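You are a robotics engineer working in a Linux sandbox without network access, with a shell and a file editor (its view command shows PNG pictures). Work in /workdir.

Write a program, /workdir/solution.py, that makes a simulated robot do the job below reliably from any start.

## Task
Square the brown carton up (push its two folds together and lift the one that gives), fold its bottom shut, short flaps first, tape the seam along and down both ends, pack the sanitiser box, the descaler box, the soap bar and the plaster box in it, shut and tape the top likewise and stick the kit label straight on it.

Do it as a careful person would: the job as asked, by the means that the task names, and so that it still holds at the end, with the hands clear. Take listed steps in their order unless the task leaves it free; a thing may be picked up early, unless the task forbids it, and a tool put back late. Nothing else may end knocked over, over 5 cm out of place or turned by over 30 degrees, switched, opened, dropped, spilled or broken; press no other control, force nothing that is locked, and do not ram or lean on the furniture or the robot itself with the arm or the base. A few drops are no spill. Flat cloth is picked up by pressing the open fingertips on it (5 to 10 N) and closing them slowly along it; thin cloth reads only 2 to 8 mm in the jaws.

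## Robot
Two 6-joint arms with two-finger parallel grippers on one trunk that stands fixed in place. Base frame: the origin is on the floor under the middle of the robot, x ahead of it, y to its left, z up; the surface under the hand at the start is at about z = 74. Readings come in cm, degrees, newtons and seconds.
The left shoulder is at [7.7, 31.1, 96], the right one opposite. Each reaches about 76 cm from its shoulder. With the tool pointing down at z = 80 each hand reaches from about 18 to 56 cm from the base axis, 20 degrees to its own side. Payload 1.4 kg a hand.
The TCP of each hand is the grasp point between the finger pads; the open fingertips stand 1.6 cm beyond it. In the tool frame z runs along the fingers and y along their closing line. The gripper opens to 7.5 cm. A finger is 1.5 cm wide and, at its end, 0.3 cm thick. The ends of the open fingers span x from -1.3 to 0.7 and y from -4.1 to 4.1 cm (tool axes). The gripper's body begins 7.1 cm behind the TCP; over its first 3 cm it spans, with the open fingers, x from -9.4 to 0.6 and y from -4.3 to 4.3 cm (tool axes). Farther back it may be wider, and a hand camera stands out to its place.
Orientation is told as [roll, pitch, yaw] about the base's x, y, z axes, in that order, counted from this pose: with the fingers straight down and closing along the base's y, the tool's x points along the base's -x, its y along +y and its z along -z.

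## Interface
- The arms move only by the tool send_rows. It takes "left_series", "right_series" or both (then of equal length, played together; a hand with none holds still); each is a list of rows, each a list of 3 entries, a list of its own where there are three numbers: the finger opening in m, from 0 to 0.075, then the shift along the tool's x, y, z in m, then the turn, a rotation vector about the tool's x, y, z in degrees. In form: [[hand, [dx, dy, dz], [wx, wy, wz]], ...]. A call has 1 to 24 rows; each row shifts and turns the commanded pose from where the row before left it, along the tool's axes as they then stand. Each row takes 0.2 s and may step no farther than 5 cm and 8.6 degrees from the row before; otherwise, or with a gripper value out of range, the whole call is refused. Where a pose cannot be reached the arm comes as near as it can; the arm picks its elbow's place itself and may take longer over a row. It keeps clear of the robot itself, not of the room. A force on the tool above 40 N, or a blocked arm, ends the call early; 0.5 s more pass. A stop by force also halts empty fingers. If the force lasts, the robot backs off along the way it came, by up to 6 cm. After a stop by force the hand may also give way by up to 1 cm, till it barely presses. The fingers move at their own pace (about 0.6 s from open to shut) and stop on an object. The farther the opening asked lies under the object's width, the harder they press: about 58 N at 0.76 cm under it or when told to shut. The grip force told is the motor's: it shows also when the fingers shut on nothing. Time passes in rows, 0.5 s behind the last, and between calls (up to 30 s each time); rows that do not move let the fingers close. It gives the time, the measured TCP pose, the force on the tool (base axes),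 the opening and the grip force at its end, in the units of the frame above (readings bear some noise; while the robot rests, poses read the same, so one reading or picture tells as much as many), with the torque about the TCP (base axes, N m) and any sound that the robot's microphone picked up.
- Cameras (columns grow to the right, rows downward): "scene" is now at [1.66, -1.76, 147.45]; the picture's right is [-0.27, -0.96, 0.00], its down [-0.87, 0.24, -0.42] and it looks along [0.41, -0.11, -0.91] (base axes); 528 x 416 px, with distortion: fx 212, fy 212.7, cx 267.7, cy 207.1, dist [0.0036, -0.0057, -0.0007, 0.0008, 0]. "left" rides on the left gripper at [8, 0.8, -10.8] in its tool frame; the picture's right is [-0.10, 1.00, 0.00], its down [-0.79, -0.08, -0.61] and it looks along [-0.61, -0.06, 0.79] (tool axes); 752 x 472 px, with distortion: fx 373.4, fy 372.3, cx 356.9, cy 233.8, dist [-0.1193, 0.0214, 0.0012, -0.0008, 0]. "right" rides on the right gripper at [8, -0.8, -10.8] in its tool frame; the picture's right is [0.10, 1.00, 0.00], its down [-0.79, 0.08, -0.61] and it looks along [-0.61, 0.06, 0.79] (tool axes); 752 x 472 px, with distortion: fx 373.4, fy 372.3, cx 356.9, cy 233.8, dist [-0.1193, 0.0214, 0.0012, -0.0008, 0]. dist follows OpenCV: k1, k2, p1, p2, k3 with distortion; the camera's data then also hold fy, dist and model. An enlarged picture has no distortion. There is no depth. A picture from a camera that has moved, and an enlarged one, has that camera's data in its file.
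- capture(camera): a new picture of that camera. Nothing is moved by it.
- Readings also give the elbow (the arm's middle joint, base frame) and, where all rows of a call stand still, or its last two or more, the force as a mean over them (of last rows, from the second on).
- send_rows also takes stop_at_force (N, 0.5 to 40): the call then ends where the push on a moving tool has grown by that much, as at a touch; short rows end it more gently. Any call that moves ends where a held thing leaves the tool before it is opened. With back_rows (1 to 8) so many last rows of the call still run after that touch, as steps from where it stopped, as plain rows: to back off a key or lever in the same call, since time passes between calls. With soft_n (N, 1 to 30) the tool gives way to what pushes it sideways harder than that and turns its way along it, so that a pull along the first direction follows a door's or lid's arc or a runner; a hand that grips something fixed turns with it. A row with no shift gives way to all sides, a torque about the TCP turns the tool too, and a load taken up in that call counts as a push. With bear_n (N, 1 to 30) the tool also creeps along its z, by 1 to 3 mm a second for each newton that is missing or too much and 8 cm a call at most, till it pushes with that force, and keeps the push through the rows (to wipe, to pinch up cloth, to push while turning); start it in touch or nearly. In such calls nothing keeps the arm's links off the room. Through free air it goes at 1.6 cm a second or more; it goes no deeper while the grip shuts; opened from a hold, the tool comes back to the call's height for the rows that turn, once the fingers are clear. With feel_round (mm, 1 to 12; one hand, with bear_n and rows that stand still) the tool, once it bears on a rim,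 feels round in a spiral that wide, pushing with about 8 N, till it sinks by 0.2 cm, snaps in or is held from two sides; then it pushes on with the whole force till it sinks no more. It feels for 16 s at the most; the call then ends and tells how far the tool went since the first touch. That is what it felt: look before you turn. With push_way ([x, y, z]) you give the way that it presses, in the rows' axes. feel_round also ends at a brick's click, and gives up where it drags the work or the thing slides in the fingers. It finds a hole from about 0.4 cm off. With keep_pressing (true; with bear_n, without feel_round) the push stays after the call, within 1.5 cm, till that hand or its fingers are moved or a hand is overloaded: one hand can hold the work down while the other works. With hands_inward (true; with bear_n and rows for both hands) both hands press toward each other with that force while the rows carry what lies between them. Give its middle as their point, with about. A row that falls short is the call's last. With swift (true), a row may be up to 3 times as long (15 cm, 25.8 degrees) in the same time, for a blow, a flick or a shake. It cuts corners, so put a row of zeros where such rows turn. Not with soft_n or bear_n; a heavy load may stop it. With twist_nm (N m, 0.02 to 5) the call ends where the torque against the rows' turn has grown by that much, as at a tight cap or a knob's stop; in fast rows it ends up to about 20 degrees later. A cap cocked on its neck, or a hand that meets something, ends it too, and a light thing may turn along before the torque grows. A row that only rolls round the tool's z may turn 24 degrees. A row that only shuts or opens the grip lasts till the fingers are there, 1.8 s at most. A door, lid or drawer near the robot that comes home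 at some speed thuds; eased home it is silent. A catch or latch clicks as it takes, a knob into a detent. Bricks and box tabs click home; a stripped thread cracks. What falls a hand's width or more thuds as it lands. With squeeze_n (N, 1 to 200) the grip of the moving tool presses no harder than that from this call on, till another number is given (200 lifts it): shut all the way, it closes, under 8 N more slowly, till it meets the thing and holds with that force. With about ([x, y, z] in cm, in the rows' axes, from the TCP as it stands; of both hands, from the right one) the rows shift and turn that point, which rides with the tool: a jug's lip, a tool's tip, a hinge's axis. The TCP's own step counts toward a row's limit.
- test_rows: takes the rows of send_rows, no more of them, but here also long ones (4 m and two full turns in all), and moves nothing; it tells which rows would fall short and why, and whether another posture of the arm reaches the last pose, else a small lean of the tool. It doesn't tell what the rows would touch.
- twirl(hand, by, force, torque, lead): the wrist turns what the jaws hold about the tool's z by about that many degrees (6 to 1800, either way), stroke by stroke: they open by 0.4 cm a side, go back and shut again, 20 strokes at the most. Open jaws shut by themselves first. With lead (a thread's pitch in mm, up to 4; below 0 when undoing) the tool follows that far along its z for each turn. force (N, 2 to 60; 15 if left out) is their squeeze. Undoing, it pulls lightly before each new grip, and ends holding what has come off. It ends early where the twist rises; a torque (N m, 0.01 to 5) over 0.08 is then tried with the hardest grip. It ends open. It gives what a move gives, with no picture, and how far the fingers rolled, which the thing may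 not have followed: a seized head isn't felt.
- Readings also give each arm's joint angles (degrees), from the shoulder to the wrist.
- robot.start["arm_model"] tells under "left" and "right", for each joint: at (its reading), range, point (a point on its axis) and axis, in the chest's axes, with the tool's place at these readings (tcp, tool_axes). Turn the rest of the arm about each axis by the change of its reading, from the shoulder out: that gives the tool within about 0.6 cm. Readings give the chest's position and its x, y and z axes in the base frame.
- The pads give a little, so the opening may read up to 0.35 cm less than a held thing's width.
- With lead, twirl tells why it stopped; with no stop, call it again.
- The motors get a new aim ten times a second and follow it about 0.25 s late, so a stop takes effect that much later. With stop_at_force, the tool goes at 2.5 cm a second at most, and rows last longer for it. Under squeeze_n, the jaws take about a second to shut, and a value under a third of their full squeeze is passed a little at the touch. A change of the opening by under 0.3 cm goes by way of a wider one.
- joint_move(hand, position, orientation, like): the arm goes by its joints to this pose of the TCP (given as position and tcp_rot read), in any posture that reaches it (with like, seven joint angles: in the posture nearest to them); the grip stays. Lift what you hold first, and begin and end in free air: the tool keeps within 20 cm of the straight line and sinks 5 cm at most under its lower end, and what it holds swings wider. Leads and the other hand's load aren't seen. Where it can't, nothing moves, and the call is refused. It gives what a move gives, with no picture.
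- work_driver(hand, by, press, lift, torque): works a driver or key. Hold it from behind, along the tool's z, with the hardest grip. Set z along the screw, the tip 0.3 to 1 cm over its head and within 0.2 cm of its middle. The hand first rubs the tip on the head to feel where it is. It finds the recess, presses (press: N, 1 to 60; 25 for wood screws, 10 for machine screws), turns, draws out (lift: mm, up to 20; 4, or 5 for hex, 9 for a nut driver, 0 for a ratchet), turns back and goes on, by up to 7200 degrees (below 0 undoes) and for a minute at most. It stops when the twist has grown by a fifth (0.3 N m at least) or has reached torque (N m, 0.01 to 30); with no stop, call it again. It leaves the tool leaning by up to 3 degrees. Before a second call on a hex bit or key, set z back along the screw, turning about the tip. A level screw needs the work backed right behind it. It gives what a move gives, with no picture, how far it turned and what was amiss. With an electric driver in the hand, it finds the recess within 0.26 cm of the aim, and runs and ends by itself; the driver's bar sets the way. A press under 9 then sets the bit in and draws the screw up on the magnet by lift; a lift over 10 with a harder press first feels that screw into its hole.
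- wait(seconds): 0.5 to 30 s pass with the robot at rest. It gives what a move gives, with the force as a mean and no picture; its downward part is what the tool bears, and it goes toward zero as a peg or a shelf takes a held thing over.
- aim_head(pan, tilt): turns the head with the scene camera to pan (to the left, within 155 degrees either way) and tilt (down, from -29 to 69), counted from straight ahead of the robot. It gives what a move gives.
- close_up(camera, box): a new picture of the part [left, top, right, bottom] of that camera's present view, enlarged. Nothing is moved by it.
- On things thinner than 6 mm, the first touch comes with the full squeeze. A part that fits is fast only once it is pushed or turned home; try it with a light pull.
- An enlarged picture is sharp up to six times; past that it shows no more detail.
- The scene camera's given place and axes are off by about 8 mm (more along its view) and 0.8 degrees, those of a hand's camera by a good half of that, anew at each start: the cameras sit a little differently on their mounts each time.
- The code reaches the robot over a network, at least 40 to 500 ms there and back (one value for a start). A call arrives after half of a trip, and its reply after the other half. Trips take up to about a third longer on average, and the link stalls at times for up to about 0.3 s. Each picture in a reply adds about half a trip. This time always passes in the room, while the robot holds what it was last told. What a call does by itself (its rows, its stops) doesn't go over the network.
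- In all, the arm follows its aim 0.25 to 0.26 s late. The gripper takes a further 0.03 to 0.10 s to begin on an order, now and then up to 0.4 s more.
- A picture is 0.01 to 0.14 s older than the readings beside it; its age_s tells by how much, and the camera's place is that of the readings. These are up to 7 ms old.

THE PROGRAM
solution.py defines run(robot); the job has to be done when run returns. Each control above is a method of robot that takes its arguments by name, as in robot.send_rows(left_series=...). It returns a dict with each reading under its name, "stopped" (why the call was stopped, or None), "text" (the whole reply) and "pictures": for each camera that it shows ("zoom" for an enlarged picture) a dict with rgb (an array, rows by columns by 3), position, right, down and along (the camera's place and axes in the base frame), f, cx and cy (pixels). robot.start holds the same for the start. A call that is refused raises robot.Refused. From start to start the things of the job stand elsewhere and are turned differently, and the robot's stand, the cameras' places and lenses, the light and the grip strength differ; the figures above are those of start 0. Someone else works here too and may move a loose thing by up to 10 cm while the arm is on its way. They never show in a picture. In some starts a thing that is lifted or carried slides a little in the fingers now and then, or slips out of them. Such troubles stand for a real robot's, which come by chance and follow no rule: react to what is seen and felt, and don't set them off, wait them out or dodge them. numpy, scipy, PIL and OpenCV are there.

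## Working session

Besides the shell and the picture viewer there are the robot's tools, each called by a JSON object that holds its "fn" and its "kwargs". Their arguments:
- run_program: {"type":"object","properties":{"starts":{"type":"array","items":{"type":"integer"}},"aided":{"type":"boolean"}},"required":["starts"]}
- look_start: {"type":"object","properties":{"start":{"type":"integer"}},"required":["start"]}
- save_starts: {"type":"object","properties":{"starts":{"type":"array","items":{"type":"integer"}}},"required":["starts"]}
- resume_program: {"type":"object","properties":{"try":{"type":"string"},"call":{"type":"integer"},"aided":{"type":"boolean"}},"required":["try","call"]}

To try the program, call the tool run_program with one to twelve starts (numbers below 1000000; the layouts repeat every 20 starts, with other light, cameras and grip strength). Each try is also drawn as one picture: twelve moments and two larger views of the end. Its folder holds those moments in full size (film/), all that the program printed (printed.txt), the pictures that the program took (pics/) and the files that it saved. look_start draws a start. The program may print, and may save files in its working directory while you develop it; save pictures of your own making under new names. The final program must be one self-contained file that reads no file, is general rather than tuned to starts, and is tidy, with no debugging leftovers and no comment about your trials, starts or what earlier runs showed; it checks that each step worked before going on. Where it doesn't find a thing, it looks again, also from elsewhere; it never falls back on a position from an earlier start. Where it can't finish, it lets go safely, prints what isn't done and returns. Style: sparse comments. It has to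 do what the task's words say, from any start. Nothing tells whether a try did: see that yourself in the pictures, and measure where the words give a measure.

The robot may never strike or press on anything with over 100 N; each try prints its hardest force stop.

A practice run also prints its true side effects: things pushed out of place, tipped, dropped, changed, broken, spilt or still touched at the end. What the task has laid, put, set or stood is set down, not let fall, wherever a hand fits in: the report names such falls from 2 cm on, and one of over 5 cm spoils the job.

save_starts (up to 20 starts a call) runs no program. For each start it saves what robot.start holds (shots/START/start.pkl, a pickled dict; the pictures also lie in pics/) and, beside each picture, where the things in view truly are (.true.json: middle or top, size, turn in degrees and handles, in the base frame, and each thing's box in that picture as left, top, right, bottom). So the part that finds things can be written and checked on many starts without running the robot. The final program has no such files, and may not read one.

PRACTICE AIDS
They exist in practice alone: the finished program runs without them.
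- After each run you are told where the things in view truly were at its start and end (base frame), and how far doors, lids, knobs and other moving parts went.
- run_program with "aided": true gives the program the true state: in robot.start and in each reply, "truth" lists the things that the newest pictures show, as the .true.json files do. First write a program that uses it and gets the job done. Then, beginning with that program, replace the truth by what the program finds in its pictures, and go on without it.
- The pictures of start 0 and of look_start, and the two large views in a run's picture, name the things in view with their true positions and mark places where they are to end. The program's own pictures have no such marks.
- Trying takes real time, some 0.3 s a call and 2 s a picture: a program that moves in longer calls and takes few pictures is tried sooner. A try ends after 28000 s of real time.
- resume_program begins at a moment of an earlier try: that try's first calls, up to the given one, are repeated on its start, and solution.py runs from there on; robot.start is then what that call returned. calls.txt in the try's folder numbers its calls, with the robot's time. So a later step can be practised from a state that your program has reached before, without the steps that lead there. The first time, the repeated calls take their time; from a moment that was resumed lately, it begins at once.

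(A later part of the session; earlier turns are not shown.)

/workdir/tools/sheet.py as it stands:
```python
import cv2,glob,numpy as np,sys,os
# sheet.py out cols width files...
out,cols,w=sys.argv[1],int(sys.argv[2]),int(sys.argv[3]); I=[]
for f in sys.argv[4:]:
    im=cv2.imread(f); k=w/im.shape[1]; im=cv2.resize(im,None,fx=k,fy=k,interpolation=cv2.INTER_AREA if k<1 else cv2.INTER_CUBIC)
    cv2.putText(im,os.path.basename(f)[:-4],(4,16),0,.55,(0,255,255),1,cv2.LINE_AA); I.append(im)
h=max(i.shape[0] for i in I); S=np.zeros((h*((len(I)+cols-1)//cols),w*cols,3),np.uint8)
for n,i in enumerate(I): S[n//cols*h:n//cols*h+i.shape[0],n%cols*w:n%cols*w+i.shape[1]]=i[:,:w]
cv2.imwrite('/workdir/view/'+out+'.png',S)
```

```bash
cd /workdir; ls; wc -l src/*.py dev/*.py tools/*; cat solution.py; cat dev/flow.py
```

```text
dev
pics
runs
shots
solution.py
src
start0
tools
view
  140 src/a_kin.py
  143 src/b_motion.py
   70 dev/dbg.py
   52 dev/exp_square.py
   28 dev/exp_stand.py
  265 dev/flow.py
   58 dev/kin.py
   63 dev/lib.py
   16 dev/runner.py
   14 tools/bp.py
   26 tools/dry.py
   11 tools/film.py
   12 tools/fit.py
   27 tools/fitlim.py
    3 tools/go.sh
    8 tools/h.py
    6 tools/last.sh
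   18 tools/mont.py
   31 tools/plan.py
   22 tools/reach.py
    6 tools/rec.py
   11 tools/s2.py
   15 tools/s3.py
   12 tools/s4.py
   14 tools/s5.py
   29 tools/s6.py
   24 tools/s7.py
   28 tools/s8.py
   20 tools/s9.py
    9 tools/sheet.py
   22 tools/standup.py
    7 tools/tips.py
 1210 total
import sys,os
sys.path.insert(0,'/workdir/dev')
import dbg; dbg.load(globals())
exec(open('/workdir/dev/flow.py').read())
STAGES='flip'.split()
def run(robot):
    global VERBOSE
    b=Body(robot)
    for name in STAGES:
        VERBOSE=False; P("==",name)
        try: globals()[name](b)
        except Trouble as t:
            P("TROUBLE",t)
            if os.getcwd()=="/tmp/dry": print("TROUBLE",name,t)
            return
        b.mark(name,**b.extra)
TABLE=74.0
class Place:
    def __init__(s,origin,yaw): s.o=vec(origin[0],origin[1],TABLE); s.yaw=yaw; s.R=Rz(yaw); s.u,s.v=s.R[:,0],s.R[:,1]
    def __call__(s,a,b,z=0): return s.o+a*s.u+b*s.v+z*Z
def lean(toward,angle,x): return frame(unit(toward)*sin(angle)-Z*cos(angle),x)
def see_flat(b):
    c=b.truth()['C']; return Place(vec(*c['centre'])-10*Rz(c['yaw'])@X,c['yaw'])
def see_box(b):
    c,R=dbg.pose(b.truth()); yaw=wrap(bearing(R[:,0]),180); P('   box',c.round(1),round(yaw),'tilt',round(np.degrees(np.arccos(min(1,abs(R[2,1])))))); return Place(c,yaw)

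def crack(b):
    at=see_flat(b); S,A=at.u,at.v
    RL=Rz(-45)@Ry(-30)@DOWN
    RR=lambda l: lean(A,l,-S)
    d=unit(at(17,1)-at(22,-12))
    H=lambda f: tip(at(17,1,1.2),RL,-11*Z-f*d)
    b.move(left=[tip(at(-5,0,18),RL,g=0),tip(at(17,1,4),RL)],right=[tip(at(24,-8,18),Rz(-45)@Ry(-15)@DOWN,g=0),tip(at(22,-13.7,3),RR(0),g=0)],hold=2)
    b.settle(LEFT,RIGHT)
    b.move(left=tip(at(17,1,1),RL),right=tip(at(22,-13.7,0),RR(0),(0,0,-1)),step=1)
    b.move(left=[H(0),H(3)],step=.7)
    b.move(right=[tip(at(22,-12.3),RR(0),-Z),tip(at(22,-12.2),RR(0),3*d-Z)],step=.5)
    b.move(right=[tip(at(22,-11.9,0),RR(38),5*d)],step=1)
    fs=lambda a: np.interp(a,[0,35,65,80],[5,3,2,2])
    ft=lambda a: np.interp(a,[0,13,80],[0,3.5,7])
    b.move(right=[tip(at(22,-5-6.8*cos(a),.3+6.8*sin(a)),RR(38),fs(a)*(d*cos(a)-Z*sin(a))+ft(a)*(d*sin(a)+Z*cos(a))) for a in (6,13,20,28,36,44)],step=.7)
    b.call('wait',seconds=3); b.truth()
    b.move(right=tip(at(22,-12.5,3.6),RR(38)),step=1)
    b.move(left=[tip(at(17,1,1),RL),tip(at(10,0,8),RL)],right=tip(at(25,-14,8),RR(25)),step=2)

def square(b):
    at=see_flat(b); S,A=at.u,at.v
    dl=Rz(-20)@A
    RP=lean(dl,50,Rz(90)@dl)
    Rr=lambda l: lean(-S,l,-A)
    a0=-4
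    P2=lambda th,r=14: at(20+r*cos(th),a0,.35+r*sin(th))
    b.move(left=[tip(at(12,-14,8),RP),tip(at(17,-13.5,2.2),RP)],right=[tip(at(35.5,-8,9),Rr(10)),tip(at(35.5,a0,4),Rr(20))]); b.settle(LEFT,RIGHT)
    b.move(left=[tip(at(17.3,-10.2,1),RP),tip(at(17.3,-10.2,.3),RP,-2*Z)],right=tip(at(35.5,a0,.1),Rr(20)),step=1)
    Pn=lambda F: tip(at(17.3,-10.2,.3),RP,-12*Z+F)
    b.move(left=Pn(ZERO),step=1)
    e=unit(at(17.3,-9)-at(34,a0))
    b.move(left=Pn(-3*e),right=tip(at(34,a0,.1),Rr(20),5*e),step=.5)
    def W(th,k=1):
        t=e*sin(th)+Z*cos(th); r=e*cos(th)-Z*sin(th)
        F=np.interp(th,[0,45,90],[5,4,1])*r+np.interp(th,[0,25,135],[1,3,4])*t
        p=P2(th)+.4*S*np.interp(th,[0,60],[0,1])-Z*np.interp(th,[0,15,90],[.5,1,1.5]) if th<95 else P2(th,12.5)+.6*(S*sin(th)-Z*cos(th))
        return tip(p,Rr(np.interp(th,[0,60,100],[20,10,20])),k*F)
    b.move(right=[W(th) for th in (10,25,45,65,85,100,115,128,137)],step=.8); b.truth()
    b.call('wait',seconds=5)
    b.move(right=[W(th,0) for th in (128,115,100,85,75)],step=.8)
    b.move(left=[tip(at(17.3,-10.2,.6),RP),tip(at(16,-15,4),RP)],step=1)
    b.move(left=tip(at(12,-16,14),lean(Rz(-45)@A,45,Rz(45)@A)),right=Way(vec(38,-36,98),DOWN))


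def pinch(end,side,splay,beta,along,flip,r=4.6):
    "TCP pose in the carton's axes for a pinch of a long flap"
    out=end*Y*cos(splay)+side*Z*sin(splay)
    z=-out*cos(beta)+X*sin(beta); y=flip*np.cross(out,X)
    return vec(along,end*5.05,side*7.17)+r*out,np.column_stack([np.cross(y,z),y,z])
def room(b,name,ways):
    return min(b.hands[name].arm.solve(w.p,w.R)[1] for w in ways)
def carry(b,paths,grips):
    G=lambda g,c,R,back=0,grip=None: Way(c+R@(g[0]-back*g[1][:,2]),R@g[1],grip=grip)
    sc=[(room(b,n,[G(g,*poses[0],6),G(g,*poses[-1],5)]+[G(g,*p) for p in poses]),n,i,k) for k,poses in enumerate(paths) for i,g in enumerate(grips) for n in HANDS]
    s,name,i,k=max(sc); g=grips[i]; poses=paths[k]; P('   carry',name,i,k,round(s))
    M=lambda ways,**k: b.move(**{name:ways},**k)
    first=G(g,*poses[0],6,4)
    M([first._replace(p=vec(*first.p[:2],max(first.p[2],100))),first]); M(G(g,*poses[0]),step=1.5,hold=2); b.settle(name)
    b.truth(); b.set_grip(name,0); b.truth()
    M([G(g,*p) for p in poses[1:-1]],hold=2,step=2); b.settle(name); b.truth()
    M(G(g,poses[-1][0]-.4*Z,poses[-1][1]),step=.7,hold=2); b.truth()
    b.set_grip(name,3); M(G(g,*poses[-1],5),step=1.5)
    return name
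def low(R): return TABLE+abs(R[2])@vec(10.4,12.2,7.4)
def park(b,*names):
    b.move(**{n:Way(vec(34,(20 if n==LEFT else -36),102),Rz(-20 if n==LEFT else 0)@Ry(-15)@DOWN) for n in names})
def stand(b,SPOT=None):
    SPOT=SPOT or globals()['SPOT']
    T=b.truth(); y0=T['C']['yaw']; c=vec(*T['C']['centre'])+7.17*Z
    c1=vec(*SPOT[:2],86.2); poses=[(c,Rz(y0))]
    for t in np.linspace(0,1,9):
        R=Rz(y0+t*(SPOT[2]-y0))@Rx(-90*t); p=c+(c1-c)*t; p[2]=low(R)+2; poses.append((p,R))
    poses.append((c1,R))
    sp=-T['back bottom flap']['now']
    park(b,carry(b,[poses],[pinch(-1,1,sp,be,-2,1) for be in (60,50,40,30,20,0)]))
    see_box(b)
def swivel(b,x,y,yaw):
    T=b.truth(); c,R=dbg.pose(T); end=1 if R[2,1]>0 else -1
    y0=bearing(R[:,0]); R=Rz(y0)@Rx(90*end); c1=vec(x,y,c[2]); paths=[]
    d=wrap(yaw-y0,180)
    for turn in d,d-180*np.sign(d):
        paths.append([(c,R)]+[(c+(c1-c)*t+1.5*Z,Rz(turn*t)@R) for t in np.linspace(0,1,7)]+[(c1,Rz(turn)@R)])
    grips=[pinch(end,side,-T[k]['now'],be,0,fl) for side,nm in ((1,'back'),(-1,'front')) for k in [nm+(' top' if end>0 else ' bottom')+' flap'] if k in T for be in (-15,0,15) for fl in (1,-1)]
    park(b,carry(b,paths,grips)); see_box(b)
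SPOT=(43,-17,-25); ACROSS=(42,-12,-85)
def along(b): swivel(b,*SPOT)

def easiest(b,n,options,make):
    return max(options,key=lambda o:min(14,room(b,n,make(o))))
def fingertip(h): return h.p+1.4*h.R[:,2]
class Flap:
    def __init__(s,at,inn,half,rim,side=0):
        s.inn=inn; s.hinge=at(0,0,rim)+side*at.v*(half>9)+side*at.u*(half<9)-half*inn
    def normal(s,ph): return s.inn*cos(ph)-Z*sin(ph)
    def point(s,ph,r,gap=0): return s.hinge+r*(s.inn*sin(ph)+Z*cos(ph))-gap*s.normal(ph)
    def angle(s,p):
        d=p-s.hinge; return np.degrees(np.arctan2(d@s.inn,d[2])+np.arcsin(.5/max(1,np.hypot(d@s.inn,d[2]))))
def press_flap(b,n,flap,R,ph,end,f,brace,r=5.3):
    o=LEFT if n==RIGHT else RIGHT
    for _ in range(10):
        goal=min(ph+24,end); way=min(90,ph+14)
        b.move(**{n:tip(flap.point(goal,np.interp(goal,(90,130),(r,r-1)),.5),R(goal),f*flap.normal(way)),o:brace(f*cos(way))},step=.6)
        now=flap.angle(fingertip(b.hands[n]))
        T=b.truth(False); P('   ',round(goal),round(now),round(norm(fingertip(b.hands[n])-flap.hinge),1),round(f,1),[round(t['now']) for k,t in T.items() if 'flap' in k and abs(t['now'])>5],T.get('C',{}).get('centre'),round(T.get('left wall',{}).get('now',0)))
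        if now>end-5: break
        if now<min(ph+10,end): f+=1.2
        ph=max(now,ph)
    else: raise Trouble('flap')
    return now
def over(flap,R,start): return [tip(flap.point(start,9,3),R(start),g=0),tip(flap.point(start,5.3,3),R(start),g=0)]
def off(flap,R): return [tip(flap.point(*a),R(a[0])) for a in ((90,5.3,.5),(75,5.3,1.5),(45,5.3,3.5),(20,8,3))]
def pick_lean(b,n,flap,options,start,end):
    return easiest(b,n,options,lambda R:over(flap,R,start)+[tip(flap.point(ph,5.3),R(ph)) for ph in np.linspace(start,end,5)])
def leaning(e,az,first,last=None):
    d=Rz(az)@e
    return lambda ph: lean(d,np.interp(ph,(10,70),(first,last or first)),-e)
def wall(flap,R,f=0,gap=.6,z=-1.2): return tip(flap.point(0,z,gap),R,f*flap.inn,0)
def clip_on(flap,e,ph,beta,back=0,F=ZERO,g=None,r=4.6):
    R=frame(e*sin(beta)-cos(beta)*(flap.point(ph,1)-flap.hinge),-e); p=flap.point(ph,r)-back*R[:,2]
    return Way(p,R,F,np.cross(flap.hinge-p,F),g)
def clip(b,n,flap,way,ph,to,betas):
    beta=easiest(b,n,betas,lambda be:[clip_on(flap,way,ph,be,7),clip_on(flap,way,to,be)]); P('   beta',beta)
    K=lambda ph,**k: clip_on(flap,way,ph,beta,**k)
    up=K(ph,back=7,g=4); M=lambda w,**k: b.move(**{n:w},**k)
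    M(b.hands[n].swing(up._replace(p=up.p+2*Z),up)); M(K(ph),step=2); b.settle(n); b.set_grip(n,0)
    M(K(to,F=-5*Z),step=1)
    def release():
        M(K(to)); b.set_grip(n,4); M(K(to,back=7),step=2); park(b,n)
    return (lambda F: K(to,F=F-5*Z)),release
def fold(b,n,flap,options,start,deep,f,hold,grip=0,now=0):
    R=pick_lean(b,n,flap,options,start,deep); up,down=[w._replace(grip=grip) for w in over(flap,R,start)]
    M=lambda w,**k: b.move(**{n:w},**k)
    M(b.hands[n].swing(up._replace(p=vec(*up.p[:2],max(up.p[2],flap.hinge[2]+10.5))),up)); M(down,step=2); b.settle(n)
    M(tip(flap.point(start,5.3,.5),R(start)),step=1)
    press_flap(b,n,flap,R,max(0,start),deep,f,lambda f:hold(-f*flap.inn))
    b.call('wait',seconds=5); b.truth()
    M(off(flap,R),step=1.5)
def first_flap(b,rim=16.9):
    park(b,LEFT,RIGHT); at=see_box(b); e,m=at.u,at.v
    hold,release=clip(b,RIGHT,Flap(at,-e,10.17,rim,-1),m,0,0,(20,30,40,50)); at=see_box(b)
    fold(b,LEFT,Flap(at,e,10.17,rim,0),[leaning(e,az,l,k) for l,k,az in ((52,40,-15),(55,45,-25))],-5,125,4.5,hold)
    park(b,LEFT); release()
def short_flaps(b,rim=16.9,deep=143,now=-23,near=60):
    at=see_box(b); e,m=at.u,at.v
    hold,release=clip(b,LEFT,Flap(at,-m,7.17,rim+.35,2),e,now,-30,(40,50,60)); at=see_box(b)
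    fold(b,RIGHT,Flap(at,e,10.17,rim,0),[leaning(e,15,15)],near,deep,4.5,hold)
    fold(b,RIGHT,Flap(at,-e,10.17,rim,1),[leaning(e,az,l,24) for l,az in ((30,0),(38,8),(45,12),(52,15))],-10,deep,4.5,hold)
    park(b,RIGHT); release()
def long_flaps(b,rim=17.25):
    for n,o,start in (LEFT,RIGHT,-32),(RIGHT,LEFT,-15):
        at=see_box(b); e,m=at.u,at.v
        F={LEFT:Flap(at,-m,7.17,rim,-2),RIGHT:Flap(at,m,7.17,rim,-2)}
        Rs={LEFT:[frame(-k*m+j*e-Z,-e) for k,j in ((.6,.7),(.7,1),(.9,1.3))],RIGHT:[frame(.6*m+.25*e-Z,-X)]}
        R=pick_lean(b,n,F[n],[lambda ph,R=R:R for R in Rs[n]],start,90)
        B=easiest(b,o,Rs[o],lambda R:[wall(F[o],R,gap=5,z=7),wall(F[o],R)])
        up,down=over(F[n],R,start)
        b.move(**{n:b.hands[n].swing(up),o:b.hands[o].swing(wall(F[o],B,gap=6,z=8))})
        b.move(**{n:down,o:wall(F[o],B,gap=4)},step=2); b.settle(LEFT,RIGHT)
        b.move(**{n:tip(F[n].point(start,5.3,.5),R(0)),o:wall(F[o],B)},step=1)
        press_flap(b,n,F[n],R,start+15,90,6.5,lambda f:wall(F[o],B,f),r=5.8)
        b.call('wait',seconds=3); b.truth()
        b.move(**{n:off(F[n],R),o:[wall(F[o],B,gap=4)]*3+[wall(F[o],B,gap=6,z=7)]},step=1.5)
    park(b,LEFT,RIGHT); see_box(b)
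TILT=25; GU=4
def gun_way(roller,e,gam,F=ZERO,grip=None):
    m=Rz(90)@e; u=e*cos(gam)-Z*sin(gam); v=Z*cos(gam)+e*sin(gam)
    arm=(23.3-GU)*u-3.2*v
    return Way(roller-arm,frame(m*cos(TILT)+u*sin(TILT),u),F+4.5*Z,np.cross(arm,F)+np.cross(6*u,4.5*Z),grip)
def lying(at,z,sx,load=0,grip=None):
    t=TILT if sx>0 else 10
    return Way(at(GU if sx>0 else 2,0,2.2+z),frame(-Z*cos(t)+at.u*sin(t),sx*at.u),load*4.5*Z,load*np.cross(7*at.u,4.5*Z),grip)
def grab(b,at,sx):
    b.move(right=b.right.swing(lying(at,12,sx,grip=5),lying(at,6,sx))); b.settle(RIGHT)
    b.move(right=lying(at,0,sx),step=1.5); b.settle(RIGHT); b.set_grip(RIGHT,0); P('   grip',b.right.opening)
def drop(b,at,sx):
    b.move(right=lying(at,2,sx,1),step=1.5); b.settle(RIGHT)
    b.move(right=[lying(at,0,sx,1),lying(at,0,sx)],step=.7,hold=1); b.set_grip(RIGHT,5)
    b.move(right=lying(at,10,sx))
HOME=Place((38.3,-47.4),8); REST=Place((41,-55),60)
def take_gun(b):
    grab(b,HOME,-1); b.move(right=lying(HOME,3,-1,1),step=1.5); b.move(right=lying(REST,3,-1,1),step=2); drop(b,REST,-1)
    grab(b,REST,1); b.move(right=lying(REST,14,1,1),step=2,hold=2)
def hold(b,top=17.6):
    at=see_box(b); b.extra={'at':(at.o,at.yaw)}
    d=Rz(-15)@at.u; R=lean(d,45,-d)
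    H=lambda z,f=0,g=6: tip(at(-4,0,top+z),R,-f*Z,g)
    b.move(left=b.left.swing(H(10),H(6))); b.settle(LEFT)
    b.move(left=[H(3,3),H(0,12),H(0,17)],step=1,hold=2); b.truth()
def aim(b,top=17.4):
    at=Place(*b.extra['at'])
    w=gun_way(at(14,0,top-3),at.u,70); q=b.right.arm.solve(w.p,w.R)[0]; p,R=b.right.arm.pose(q-vec(20,0,0,0,0,0))
    ws=b.right.swing(w._replace(p=p,R=R),w)
    if os.getcwd()=='/tmp/dry':
        for w in ws: P('  roller',(w.p+w.R@vec(17.5,-3.2,8)).round(),round(b.right.arm.solve(w.p,w.R)[1]))
    b.move(right=ws,step=2); b.settle(RIGHT)
def tape(b,top=17.4,g0=70,g1=44,f=5.3):
    at=Place(*b.extra['at']); e=at.u; h=b.right
    G=lambda a,z,gam,F=ZERO: gun_way(at(a,0,top+z),e,gam,F)
    w=G(0,0,g0); arm=w.R.T@(at(0,0,top)-w.p)
    def go(ways,k=.7,**o):
        b.move(right=ways,step=k,**o)
        c=at.R.T@(h.p+h.R@arm-at(0,0,top)); T=b.truth(False); g=h.goal
        P('   goal',(at.R.T@(g.p+g.R@arm-at(0,0,top))).round(1),'is',c.round(1),T.get('C',{}).get('centre'),' '.join(b.heard)); return c[0],c[2]
    z=-4.2; go(G(13,z,g0),1.5,hold=2); b.settle(RIGHT)
    a,_=go([G(11.65,z,g0),G(11.65,z,g0,-f*e)],.4,hold=3); far=np.clip(a,9.5,14)
    a,_=go(G(far,z,g0,-f*e),.4,hold=3)
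    a,_=go(G(far,-2.5,g0,-f*e),.4)
    a,_=go(G(far,-.5,g0,-f*e),.4); far=min(a,far)
    a,z=go(G(far,2,g0,-3*e),.4,hold=1)
    a,z=go(G(min(a,far-2.5),1.3,g0,-6*Z),.5,hold=1); z=np.clip(z,-1,3.5)
    a,z=go(G(far-4.5,z,g0,-6*Z),.5,hold=1); z=np.clip(z,-1,3.5)
    R=easiest(b,LEFT,[frame(-k*at.v+j*e-Z,-e) for k,j in ((.8,.5),(1,.8),(1.3,1.1))],lambda R:[tip(at(1,5,top+z),R) for z in (0,4)])
    b.move(left=[b.left.goal._replace(force=ZERO,torque=ZERO),Way(b.left.goal.p+2*Z-e),Way(b.left.goal.p+3*Z+6*at.v)],step=1.5); b.truth()
    b.move(left=[tip(at(1,5,top+3),R,g=0),tip(at(1,5,top),R),tip(at(1,5,top),R,-14*Z)],step=1.5); b.truth()
    go(G(far-13,z,55,-6*Z)); x=far-19; a,z=go(G(x,z,g1,-6*Z)); level=np.clip(z,-1,3.5)
    for _ in range(9):
        x-=.7; a,z=go(G(x,level,g1,-5*Z),hold=1)
        if z<level-.7: break
    else: raise Trouble('edge')
    near=far-23.3; P('   near',round(near,1),'level',round(level,1))
    a,z=go([G(near,level-1.3,g1,2*e-3*Z),G(near,level-2.5,g1,f*e)])
    go(G(near,level-6,g1,f*e),.5,hold=2)
    go(G(near,level-6,g1+10,f*e))
    go(G(near-2,level-5,g1+6),1); go(G(near-3,5,60),1)
def gun_down(b,top=17.4):
    at=Place(*b.extra['at'])
    b.move(left=[b.left.goal._replace(force=ZERO,torque=ZERO),Way(b.left.goal.p+6*Z+6*at.v)],step=1.5)
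    park(b,LEFT)
    w=b.right.goal; p,R=b.right.arm.pose(b.right.arm.solve(w.p,w.R)[0]-vec(45,0,0,0,0,0))
    b.move(right=b.right.swing(w._replace(p=p,R=R),lying(REST,14,1,1)),step=2); drop(b,REST,1)
    park(b,RIGHT); b.zoom(at(-2,0,14),55); look_far(b)
def eye_way(b,n,eye,target):
    d=unit(target-eye); C=frame(vec(-.61,0,.79),X); best=[]
    for k,t in [(k,t) for k in range(0,360,15) for t in (-15,0,15)]:
        R=frame(d,Z)@Rz(k)@Ry(t)@C.T; p=eye-R@vec(8,0,-10.8)
        best.append((min(b.hands[n].arm.solve(p,R)[1],15)+min(p[2]-80,0)*5-abs(t)/10,k,t,Way(p,R)))
    return max(best)[3]
def look_far(b):
    b.move(right=b.right.swing(eye_way(b,RIGHT,vec(55,-44,98),vec(52,-21,88))),hold=1); b.call('capture',camera='right')
def flip(b,f=7,a0=-6.5,z0=9):
    park(b,LEFT,RIGHT); at=see_box(b); e,m=at.u,at.v; S={LEFT:1,RIGHT:-1}
    r1,t1=np.hypot(10.3-a0,z0),np.degrees(np.arctan2(z0,10.3-a0)); r2,t2=np.hypot(10.3-a0,17.4-z0),90+np.degrees(np.arctan2(17.4-z0,10.3-a0))
    A=[(a0,r1*sin(t1+t)) for t in (10,20,32,45)]; foot=a0+r1*cos(t1+45)
    A+=[(foot-r1*cos(t1+t),r1*sin(t1+t)-.3) for t in (55,65,75,83,90)]
    foot=1; B=[(foot+r2*sin(t-t2),r2*cos(t-t2)-.3) for t in (90,100,110,120,130,140)]+[(7.5,r2*cos(t-t2)) for t in (155,168,181)]
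    W=lambda n,R,a,z,F=0,gap=0: tip(at(a,S[n]*(7.35+gap),z),R,-F*S[n]*m,0)
    R={n:easiest(b,n,[frame(-S[n]*k*m+j*e-Z,-e) for k,j in ((1.3,.5),(1.5,.9),(1.8,1.4),(2.2,2))],lambda R:[W(n,R,*p) for p in A+B+[(a0,z0)]]) for n in HANDS}
    def go(ps,F=f,gap=0,**o):
        b.move(**{n:[W(n,R[n],*p,F,gap) for p in ps] for n in HANDS},**o)
        c,Q=dbg.pose(b.truth(False)); up=at.R.T@Q[:,1]
        P('   ',np.round(ps[-1],1),*[(at.R.T@(fingertip(b.hands[n])-at.o)).round(1) for n in HANDS],'c',(at.R.T@(c-at.o)).round(1),'turn',round(np.degrees(np.arctan2(-up[0],-up[2]))),round(np.degrees(np.arcsin(up[1]))),b.heard or '')
    b.move(**{n:b.hands[n].swing(W(n,R[n],a0,19,gap=5)) for n in HANDS}); go([(a0,z0)],0,3,step=2); b.settle(*HANDS)
    go([(a0,z0)],0,0,step=1); go([(a0,z0)],step=.7,hold=2)
    for p in A+B: go([p],step=.7)
    go([B[-1]],0,0,step=1); go([B[-1]],0,4,step=1.5); go([(4,21)],0,6); see_box(b)
```

```bash
cd /workdir; cat src/a_kin.py src/b_motion.py dev/dbg.py; cat tools/go.sh tools/last.sh
```

```text
from collections import namedtuple

import cv2
import numpy as np
from scipy import ndimage, optimize
from scipy.spatial.transform import Rotation

LEFT, RIGHT = HANDS = ('left', 'right')
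X, Y, Z = np.eye(3)
ZERO = np.zeros(3)
DOWN = np.diag([-1.0, 1.0, -1.0])


class Trouble(Exception):
    """A step did not work."""


def vec(*values):
    return np.array(values, float)


def unit(v):
    return np.asarray(v, float) / np.linalg.norm(v)


def norm(v):
    return float(np.linalg.norm(v))


def wrap(angle, period=360.0):
    return (angle + period / 2) % period - period / 2


def sin(angle):
    return np.sin(np.radians(angle))


def cos(angle):
    return np.cos(np.radians(angle))


def bearing(v):
    return float(np.degrees(np.arctan2(v[1], v[0])))


def rot(rotvec):
    return cv2.Rodrigues(np.radians(np.asarray(rotvec, float)))[0]


def rotvec(R):
    return Rotation.from_matrix(R).as_rotvec(degrees=True)


def Rx(angle):
    return rot(angle * X)


def Ry(angle):
    return rot(angle * Y)


def Rz(angle):
    return rot(angle * Z)


def frame(z, x):
    z = unit(z)
    x = unit(x - z * np.dot(x, z))
    return np.column_stack([x, np.cross(z, x), z])


# ---------------------------------------------------------------- arms

class Arm:
    """Kinematics and compliance of one arm (cm, degrees, newtons)."""

    LOW = vec(-148, -88, 2, -88, 2, -118)
    HIGH = vec(173, 118, 175, 88, 178, 118)
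    UPPER, FORE, LINK, BEND = 26.4, 25.23, 7.4, 13.76
    TIP = vec(4.45, 0, 16.63)
    STIFFNESS = np.radians(vec(8000, 8000, 8000, 1000, 1000, 1000))
    FRICTION = vec(0.28, 0.48, 0.65, 0.77, 0.75, 0.76)
    LOAD_FRICTION = vec(0, 0.43, 0.2, 0.62, 0.85, 0) / 30
    MOST_LEAD = 9.6

    def __init__(self, name):
        self.side = 1 if name == RIGHT else -1
        self.base = vec(6, -30 * self.side, 96)

    def chain(self, q):
        """Shoulder, elbow, two wrist joints, TCP and the tool's axes."""
        out = vec(cos(q[0]), self.side * sin(q[0]), 0)
        points = [self.base + 2 * out]
        pitch = q[1] + q[2] + q[3]
        for length, angle in (self.UPPER, q[1]), (self.FORE, q[1] + q[2] - self.BEND), (self.LINK, pitch):
            points.append(points[-1] + length * (out * sin(angle) + Z * cos(angle)))
        R = Rz(self.side * q[0]) @ Ry(pitch - 180) @ Rx(self.side * (90 - q[4])) @ Rz(-self.side * q[5]) @ DOWN
        return points + [points[-1] + R @ self.TIP], R

    def pose(self, q):
        points, R = self.chain(q)
        return points[-1], R

    def solve(self, p, R):
        """Joint angles for a pose and the room left to the limits (below 0: out of reach)."""
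        wrist = p - R @ self.TIP - self.base
        azimuth = bearing(wrist)
        M = Rz(-azimuth) @ R @ DOWN
        pitch = (np.degrees(np.arctan2(M[0, 2], M[2, 2])) + 240) % 360 - 60
        lean = -np.degrees(np.arcsin(np.clip(M[1, 2], -1, 1)))
        roll = np.degrees(np.arctan2(M[1, 0], M[1, 1]))
        r = np.hypot(*wrist[:2]) - 2 - self.LINK * sin(pitch)
        h = wrist[2] - self.LINK * cos(pitch)
        span = np.hypot(r, h)
        a, b = self.UPPER, self.FORE
        elbow = np.degrees(np.arccos(np.clip((span ** 2 - a * a - b * b) / (2 * a * b), -1, 1)))
        shoulder = np.degrees(np.arctan2(r, h) - np.arctan2(b * sin(elbow), a + b * cos(elbow)))
        elbow += self.BEND
        q = vec(self.side * azimuth, shoulder, elbow, pitch - shoulder - elbow, 90 - self.side * lean, -self.side * roll)
        return q, min((q - self.LOW).min(), (self.HIGH - q).min(), 4 * (a + b - span - 0.5))

    def jacobian(self, q):
        (_, *points), R = self.chain(q)
        out = vec(cos(q[0]), self.side * sin(q[0]), 0)
        across = np.cross(Z, out)
        pitch = q[1] + q[2] + q[3]
        lean = self.side * (out * cos(pitch) - Z * sin(pitch))
        axes = [self.side * Z, across, across, across, lean, self.side * R[:, 2]]
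        pivots = [self.base, self.base + 2 * out, points[0], points[1], points[2], points[2]]
        return np.array([np.r_[np.cross(a, points[-1] - o), a] for a, o in zip(axes, pivots)]).T

    def deflection(self, q, load):
        """How far the joints' aims must lead for the tool to exert this force and torque."""
        return self.jacobian(q).T @ load / self.STIFFNESS

    def friction(self, q):
        return self.FRICTION + self.LOAD_FRICTION * abs(self.jacobian(q)[2])

    def load(self, q, deflection):
        return np.linalg.lstsq(self.jacobian(q).T, deflection * self.STIFFNESS, rcond=1e-4)[0]


Way = namedtuple('Way', 'p R force torque grip', defaults=(None, ZERO, ZERO, None))


class Hand:
    """What one hand was last told: the pose it should have and the command that leads it there."""

    def __init__(self, name, reading):
        self.name = name
        self.arm = Arm(name)
        self.grip = float(np.clip(reading[name + '_opening'], 0, 7.5))
        self.read(reading)
        self.rest()

    def read(self, reading):
        self.p = vec(*reading[self.name + '_position'])
        self.R = Rotation.from_euler('xyz', reading[self.name + '_tcp_rot'], degrees=True).as_matrix() @ DOWN
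        self.force = vec(*reading[self.name + '_force'])
        self.opening = reading[self.name + '_opening']
        self.q = self.arm.solve(self.p, self.R)[0]

    def rest(self):
        self.goal = Way(self.p, self.R, grip=self.grip)
        self.command = (self.p, self.R)
        self.lead = np.zeros(6)

    def swing(self, *ways):
        """Ways that lead through the given ones by even turns of the joints."""
        out, last = [], self.goal
        for way in ways:
            way = self.complete(way, last)
            a, b = (self.arm.solve(w.p, w.R)[0] for w in (last, way))
            count = 1 + int(abs(b - a).max() / 10)
            for k in range(1, count):
                p, R = self.arm.pose(a + (b - a) * k / count)
                out.append(between(last, way, k / count)._replace(p=p, R=R))
            out.append(way)
            last = way
        return out

    def complete(self, way, before):
        return Way(np.asarray(way.p, float), before.R if way.R is None else way.R, np.asarray(way.force, float),
                   np.asarray(way.torque, float), before.grip if way.grip is None else way.grip)

    def commands(self, ways):
        """Commanded poses for these ways, with the joints' give and friction allowed for."""
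        arm, lead, out = self.arm, self.lead, []
        last = arm.solve(self.goal.p, self.goal.R)[0]
        for way in ways:
            q, room = arm.solve(way.p, way.R)
            if room < (-2 if way is ways[-1] else -20):
                raise Trouble(f'the {self.name} hand cannot reach {way.p.round()}')
            friction = arm.friction(q)
            lead = np.clip(lead + 3 * (q - last), np.minimum(lead, -friction), np.maximum(lead, friction))
            give = lead + arm.deflection(q, np.r_[way.force, way.torque])
            aim = q + give * min(1, arm.MOST_LEAD / (norm(arm.pose(q + give)[0] - way.p) + 1e-6))
            aim = np.clip(aim, arm.LOW + 0.5, arm.HIGH - 0.5)
            aim[2] = max(aim[2], arm.BEND + 8)
            out.append((way, arm.pose(aim), lead))
            last = q
        return out


def between(a, b, t):
    return Way(a.p + t * (b.p - a.p), a.R @ rot(t * rotvec(a.R.T @ b.R)), a.force + t * (b.force - a.force),
               a.torque + t * (b.torque - a.torque), b.grip)


class Body:
    """The robot with both hands."""

    def __init__(self, robot):
        self.robot = robot
        self.hands = {name: Hand(name, robot.start) for name in HANDS}
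        self.left, self.right = self.hands[LEFT], self.hands[RIGHT]
        self.reply = robot.start

    def call(self, control, **arguments):
        self.reply = getattr(self.robot, control)(**arguments)
        for hand in self.hands.values():
            if hand.name + '_position' in self.reply:
                hand.read(self.reply)
        return self.reply

    def move(self, step=3.0, hold=0, **tracks):
        """Leads the hands named through their ways, in step with each other. False if a stop ended it."""
        options = {key: tracks.pop(key) for key in list(tracks) if key not in HANDS}
        tracks = {name: [ways] if isinstance(ways, Way) else list(ways) for name, ways in tracks.items()}
        dense = {name: [] for name in tracks}
        last = {name: self.hands[name].goal for name in tracks}
        for i in range(max(map(len, tracks.values()))):
            goal = {name: self.hands[name].complete(ways[min(i, len(ways) - 1)], last[name])
                    for name, ways in tracks.items()}
            count = 1 + int(max(max(norm(goal[n].p - last[n].p), norm(rotvec(last[n].R.T @ goal[n].R)) / 2,
                                    norm(goal[n].force - last[n].force) / 2) for n in tracks) / step)
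            for name in tracks:
                dense[name] += [between(last[name], goal[name], (k + 1) / count) for k in range(count)]
                self.hands[name].grip = goal[name].grip
            last = goal
        return self.play({name: self.hands[name].commands(ways + ways[-1:] * hold) for name, ways in dense.items()},
                         **options)

    def play(self, plans, **options):
        rows = {name: [] for name in plans}
        pose = {name: self.hands[name].command for name in plans}
        for entries in zip(*plans.values()):
            steps = {name: (entry[1][0] - pose[name][0], rotvec(pose[name][1].T @ entry[1][1]))
                     for name, entry in zip(plans, entries)}
            parts = 1 + int(max(max(norm(shift) / 4.9, norm(turn) / 8.4) for shift, turn in steps.values()))
            for name, (way, _, lead) in zip(plans, entries):
                shift, turn = steps[name][0] / parts, steps[name][1] / parts
                for _ in range(parts):
                    p, R = pose[name]
                    pose[name] = (p + shift, R @ rot(turn))
                    rows[name].append(([way.grip / 100, (R.T @ shift / 100).tolist(), turn.tolist()],
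                                       way, pose[name], lead))
        for first in range(0, len(rows[next(iter(plans))]), 24):
            batch = {name: entries[first:first + 24] for name, entries in rows.items()}
            reply = self.call('send_rows', **{name + '_series': [e[0] for e in entries]
                                              for name, entries in batch.items()}, **options)
            for name, entries in batch.items():
                hand = self.hands[name]
                _, hand.goal, hand.command, hand.lead = entries[-1]
            if reply['stopped']:
                for name in batch:
                    self.hands[name].rest()
                return False
        return True

    def settle(self, *names, within=0.2, tries=2):
        """In free air: takes out what friction has left between the hands and their goals."""
        for _ in range(tries):
            off = [hand for hand in map(self.hands.get, names) if norm(hand.p - hand.goal.p) > within]
            if not off:
                break
            for hand in off:
                error = hand.arm.solve(hand.goal.p, hand.goal.R)[0] - hand.q
                hand.lead = np.clip(hand.lead + error, -2.5, 2.5)
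            self.move(hold=1, **{hand.name: hand.goal._replace(grip=None) for hand in off})

    def set_grip(self, name, opening, **options):
        return self.move(hold=3, **{name: self.hands[name].goal._replace(grip=opening)}, **options)
# development only: logging wrapper round the program's classes
import json, glob, pickle, os, numpy as np
np.set_printoptions(precision=2,suppress=True,linewidth=190)
def load(ns):
    for f in sorted(glob.glob('/workdir/src/*.py')): exec(compile(open(f).read(),f,'exec'),ns)
    Body,rotvec=ns['Body'],ns['rotvec']
    log=open('log.txt','w'); rec=open('rec.jsonl','w')
    def P(*a): print(*a,file=log,flush=True)
    play=Body.play
    def play2(s,plans,**o):
        s.heard=[]; ok=play(s,plans,**o); r=s.reply
        for n,pl in plans.items():
            h=s.hands[n]; w=pl[-1][0]
            print(json.dumps({'h':n,'q':h.q.tolist(),'goal':h.arm.solve(w.p,w.R)[0].tolist(),'cmd':h.arm.solve(*pl[-1][1])[0].tolist(),'F':w.force.tolist(),'ok':ok}),file=rec,flush=True)
            if ns.get('VERBOSE',True) or not ok or 'snap' in ' '.join(s.heard): P(n[0].upper(),r['clock'],w.p.round(1),'err',(h.p-w.p).round(1),rotvec(h.R@w.R.T).round(),'F',h.force.round(),'o',h.opening,(r['stopped'] or '')[:260],' '.join(s.heard))
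        return ok
    Body.play=play2
    def zoom(s,P_,w,cam='scene'):
        if os.getcwd()=='/tmp/dry': return
        p=s.robot.start['pictures'].get(cam) if cam=='scene' and not hasattr(s,'view') else None
        p=p or getattr(s,'view',None) if cam=='scene' else s.robot.capture(camera=cam)['pictures'][cam]
        if p is None: p=s.view=s.robot.capture(camera=cam)['pictures'][cam]
        d=np.array(P_)-p['position']; z=d@p['along']
        u,v=p['cx']+p['f']*(d@p['right'])/z, p['cy']+p['f']*(d@p['down'])/z
        H,W=p['rgb'].shape[:2]; hh=w*H/W
        u=min(max(u,w),W-w); v=min(max(v,hh),H-hh)
        return s.call('close_up',camera=cam,box=[int(u-w),int(v-hh),int(u+w),int(v+hh)])
    def truth(s,show=True):
        T={t['name'].replace('brown carton','').strip() or 'C':t for t in s.reply.get('truth') or []}
        c=T.get('C')
        if show: P('   T',c and (c['centre'],c['yaw'],c['tilt']),' '.join(''.join(w[0] for w in n.split())+'=%.0f'%t['now'] for n,t in T.items() if 'now' in t))
        return T
    states={}
    call=Body.call
    def call2(s,c,**k):
        r=call(s,c,**k); s.heard=getattr(s,'heard',[])+[l[7:] for l in r.get('text','').split('\n') if l.startswith('heard')]; [P('   !',l[:200]) for l in r.get('text','').split('\n') if l and c=='send_rows' and 'joints allow' not in l and 'stops so far' not in l and 'stopped in' not in l and not l.startswith(('heard','clock','left_','right_','chest','head'))]; s.clock=r.get('clock',getattr(s,'clock',0)); s.full=r if 'clock' in r else getattr(s,'full',r); return r
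    Body.call=call2
    def mark(s,name,**extra):
        key=(s.clock,tuple(s.left.p),tuple(s.right.p))
        states[key]=({n:(tuple(h.goal),h.command,h.lead,h.grip) for n,h in s.hands.items()},extra)
        pickle.dump(states,open('states.pkl','wb')); pickle.dump({k:v for k,v in s.full.items() if k!='pictures'}|{'pictures':s.robot.start['pictures']},open(name+'.pkl','wb')); P('MARK',name,s.clock)
    init=Body.__init__
    def init2(s,robot):
        init(s,robot); r=robot.start; s.extra={}
        if r['clock']>0:
            for f in sorted(glob.glob('/workdir/runs/*/states.pkl'),key=os.path.getmtime,reverse=True):
                for key,(st,extra) in pickle.load(open(f,'rb')).items():
                    if abs(key[0]-r['clock'])<3 and np.allclose(key[1]+key[2],r['left_position']+r['right_position'],atol=.4):
                        for n,(g,c,l,gr) in st.items():
                            h=s.hands[n]; h.goal,h.command,h.lead,h.grip=ns['Way'](*g),c,l,gr
                        s.extra=extra; P('resumed',f); return
            P('NO STATE FOUND')
    Body.__init__=init2; Body.mark=mark
    ns['tip']=ns.get('tip') or (lambda p,R,F=np.zeros(3),g=None,off=np.zeros(3): ns['Way'](np.array(p,float)-R@(1.4*ns['Z']+off),R,np.array(F,float),np.cross(R@(1.4*ns['Z']+off),F),g))
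    Body.zoom=zoom; Body.truth=truth; ns['P']=P
def pose(T,th=None):
    "tube centre and axes [S,A,U] fitted to the parts in view"
    if os.environ.get('BOX'):
        from scipy.spatial.transform import Rotation
        x,y,z,yaw,end=map(float,os.environ['BOX'].split(','))
        return np.array([x,y,z]),Rotation.from_euler('xz',[90*end,yaw],degrees=True).as_matrix()
    L={'front bottom flap':(0,-5.05,-7.17),'back bottom flap':(0,-5.05,7.17),'left bottom flap':(-10.17,-4.7,0),'right bottom flap':(10.17,-4.7,0)}
    L.update({k.replace('bottom','top'):(v[0],-v[1],v[2]) for k,v in list(L.items())})
    a=[v for k,v in L.items() if k in T]; w=[T[k]['pivot'] for k in L if k in T]
    for k,v in {'C':(0,0,-7.17),'back wall':(0,0,7.17),'left wall':(-10.17,0,0),'right wall':(10.17,0,0)}.items():
        if k in T: a.append(v); w.append(T[k]['centre'])
    a,w=np.array(a,float),np.array(w,float)
    from scipy.spatial.transform import Rotation
    R=Rotation.align_vectors(w-w.mean(0),a-a.mean(0))[0].as_matrix()
    return w.mean(0)-R@a.mean(0),R
#!/bin/bash
# go.sh "stages": write solution.py for these stages
sed "s/@STAGES@/$1/" /workdir/dev/runner.py > /workdir/solution.py
#!/bin/bash
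# last.sh cols width pattern : print the log and make a sheet of the newest run
rm -f /workdir/view/a.png
d=$(ls -d /workdir/runs/*|sort -V|tail -1); echo $d; cat $d/log.txt | sed -E "s/ (${HIDE:-xx})=-?[0-9]+//g; s/ +$//" | cut -c1-${W:-150} | tail -n ${N:-60}
python3 /workdir/tools/sheet.py a ${1:-4} ${2:-400} $(ls $d/pics/*.png 2>/dev/null | tail -n +${S:-1} | grep -E "${3:-.}") 2>/dev/null
grep MARK $d/log.txt | while read a n t; do echo "$n call $(awk -v t=$t '$2<=t+0.06 && $4!="close_up" && $4!="capture"{n=$1}END{print n}' $d/calls.txt)"; done
```

{"fn": "resume_program", "kwargs": {"try": "081_start2", "call": 191, "aided": true}}

```text
start 2: the program ran to its end; ended at 452 s after 28 calls; force stops 0; side effects: none; picture: runs/082_start2/film.png
truly, at the start (base frame, cm): brown carton middle [46.9, -7.4, 74.2], turned -81.0 degrees; sanitiser box middle [36.3, 16.4, 76.6], turned 75.0 degrees; brown carton inside top [42.5, -8.2, 81.3], turned -81.0 degrees; descaler box middle [38.9, 28.1, 76.3], turned 80.0 degrees; soap bar middle [44.5, 14.5, 76.1], turned 75.0 degrees; plaster box middle [47.1, 26.3, 76.2], turned 80.0 degrees; kit label middle [57.5, 16.2, 81.5], turned -77.0 degrees; brown carton left bottom flap middle [38.2, -5.8, 74.8], turned to 0.0 degrees (shut 90.0, open 0.0); brown carton front bottom flap middle [38.4, -8.9, 74.2], turned to 0.0 degrees (shut 90.0, open 0.0); brown carton left wall middle [46.4, -4.5, 74.8], turned to 2.0 degrees (shut 90.0, open 0.0); brown carton back bottom flap middle [40.7, -22.7, 75.1], turned to 0.0 degrees (shut 90.0, open 0.0); brown carton back wall middle [49.2, -21.2, 75.1], turned to 178.0 degrees (shut 90.0, open 0.0); brown carton left top flap middle [54.5, -3.1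, 74.8], turned to 0.0 degrees (shut 90.0, open 0.0); stores board middle [41.7, 21.3, 74.4], turned 77.0 degrees; brown carton front top flap middle [55.4, -6.0, 74.2], turned to 0.0 degrees (shut 90.0, open 0.0); brown carton back top flap middle [57.7, -19.8, 75.1], turned to 0.0 degrees (shut 90.0, open 0.0)
truly, at the end (base frame, cm): brown carton middle [52.3, -28.0, 84.3], turned 76.0 degrees; sanitiser box middle [36.3, 16.4, 76.6], turned 75.0 degrees; descaler box middle [38.9, 28.1, 76.3], turned 80.0 degrees; soap bar middle [44.5, 14.5, 76.1], turned 75.0 degrees; plaster box middle [47.1, 26.3, 76.2], turned 80.0 degrees; kit label middle [57.5, 16.2, 81.5], turned -77.0 degrees; brown carton back top flap middle [47.4, -12.0, 84.4], turned to 0.5 degrees (shut 90.0, open 0.0); brown carton front top flap middle [44.0, -25.9, 84.3], turned to 1.2 degrees (shut 90.0, open 0.0); brown carton left top flap middle [46.0, -19.5, 94.5], turned to 0.0 degrees (shut 90.0, open 0.0); brown carton left wall middle [54.0, -21.4, 94.5], turned to 87.5 degrees (shut 90.0, open 0.0); brown carton back wall middle [55.8, -14.1, 84.4], turned to 92.5 degrees (shut 90.0, open 0.0); brown carton left bottom flap middle [58.5, -22.6, 91.0], turned to 89.7 degrees (shut 90.0, open 0.0); brown carton front bottom flap middle [58.1, -25.8, 84.5], turned to 90.1 degrees (shut 90.0, open 0.0); brown carton back bottom flap middle [59.8, -18.7, 84.2], turned to 90.0 degrees (shut 90.0, open 0.0); red tape gun middle [44.7, -46.3, 76.9], turned 59.0 degrees; brown carton right top flap middle [46.2, -18.6, 74.2], turned to 1.1 degrees (shut 90.0, open 0.0)
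truly, parts that move: brown carton left bottom flap turns from 90 (shut) to 0 (open) degrees: 0 at the start, 0 to 90 on the way, 89.7 at the end; brown carton front bottom flap turns from 90 (shut) to 0 (open) degrees: 0 at the start, 0 to 90.2 on the way, 90.1 at the end; brown carton left wall turns from 90 (shut) to 0 (open) degrees: 2 at the start, 2 to 88 on the way, 87.5 at the end; brown carton back bottom flap turns from 90 (shut) to 0 (open) degrees: 0 at the start, 0 to 90.3 on the way, 90 at the end; brown carton back wall turns from 90 (shut) to 0 (open) degrees: 178 at the start, 92 to 178 on the way, 92.5 at the end; brown carton left top flap turns from 90 (shut) to 0 (open) degrees: 0 at the start, 0 to 0.1 on the way, 0 at the end; brown carton front top flap turns from 90 (shut) to 0 (open) degrees: 0 at the start, 0 to 1.2 on the way, 1.2 at the end; brown carton back top flap turns from 90 (shut) to 0 (open) degrees: 0 at the start, 0 to 0.5 on the way, 0.5 at the end
```

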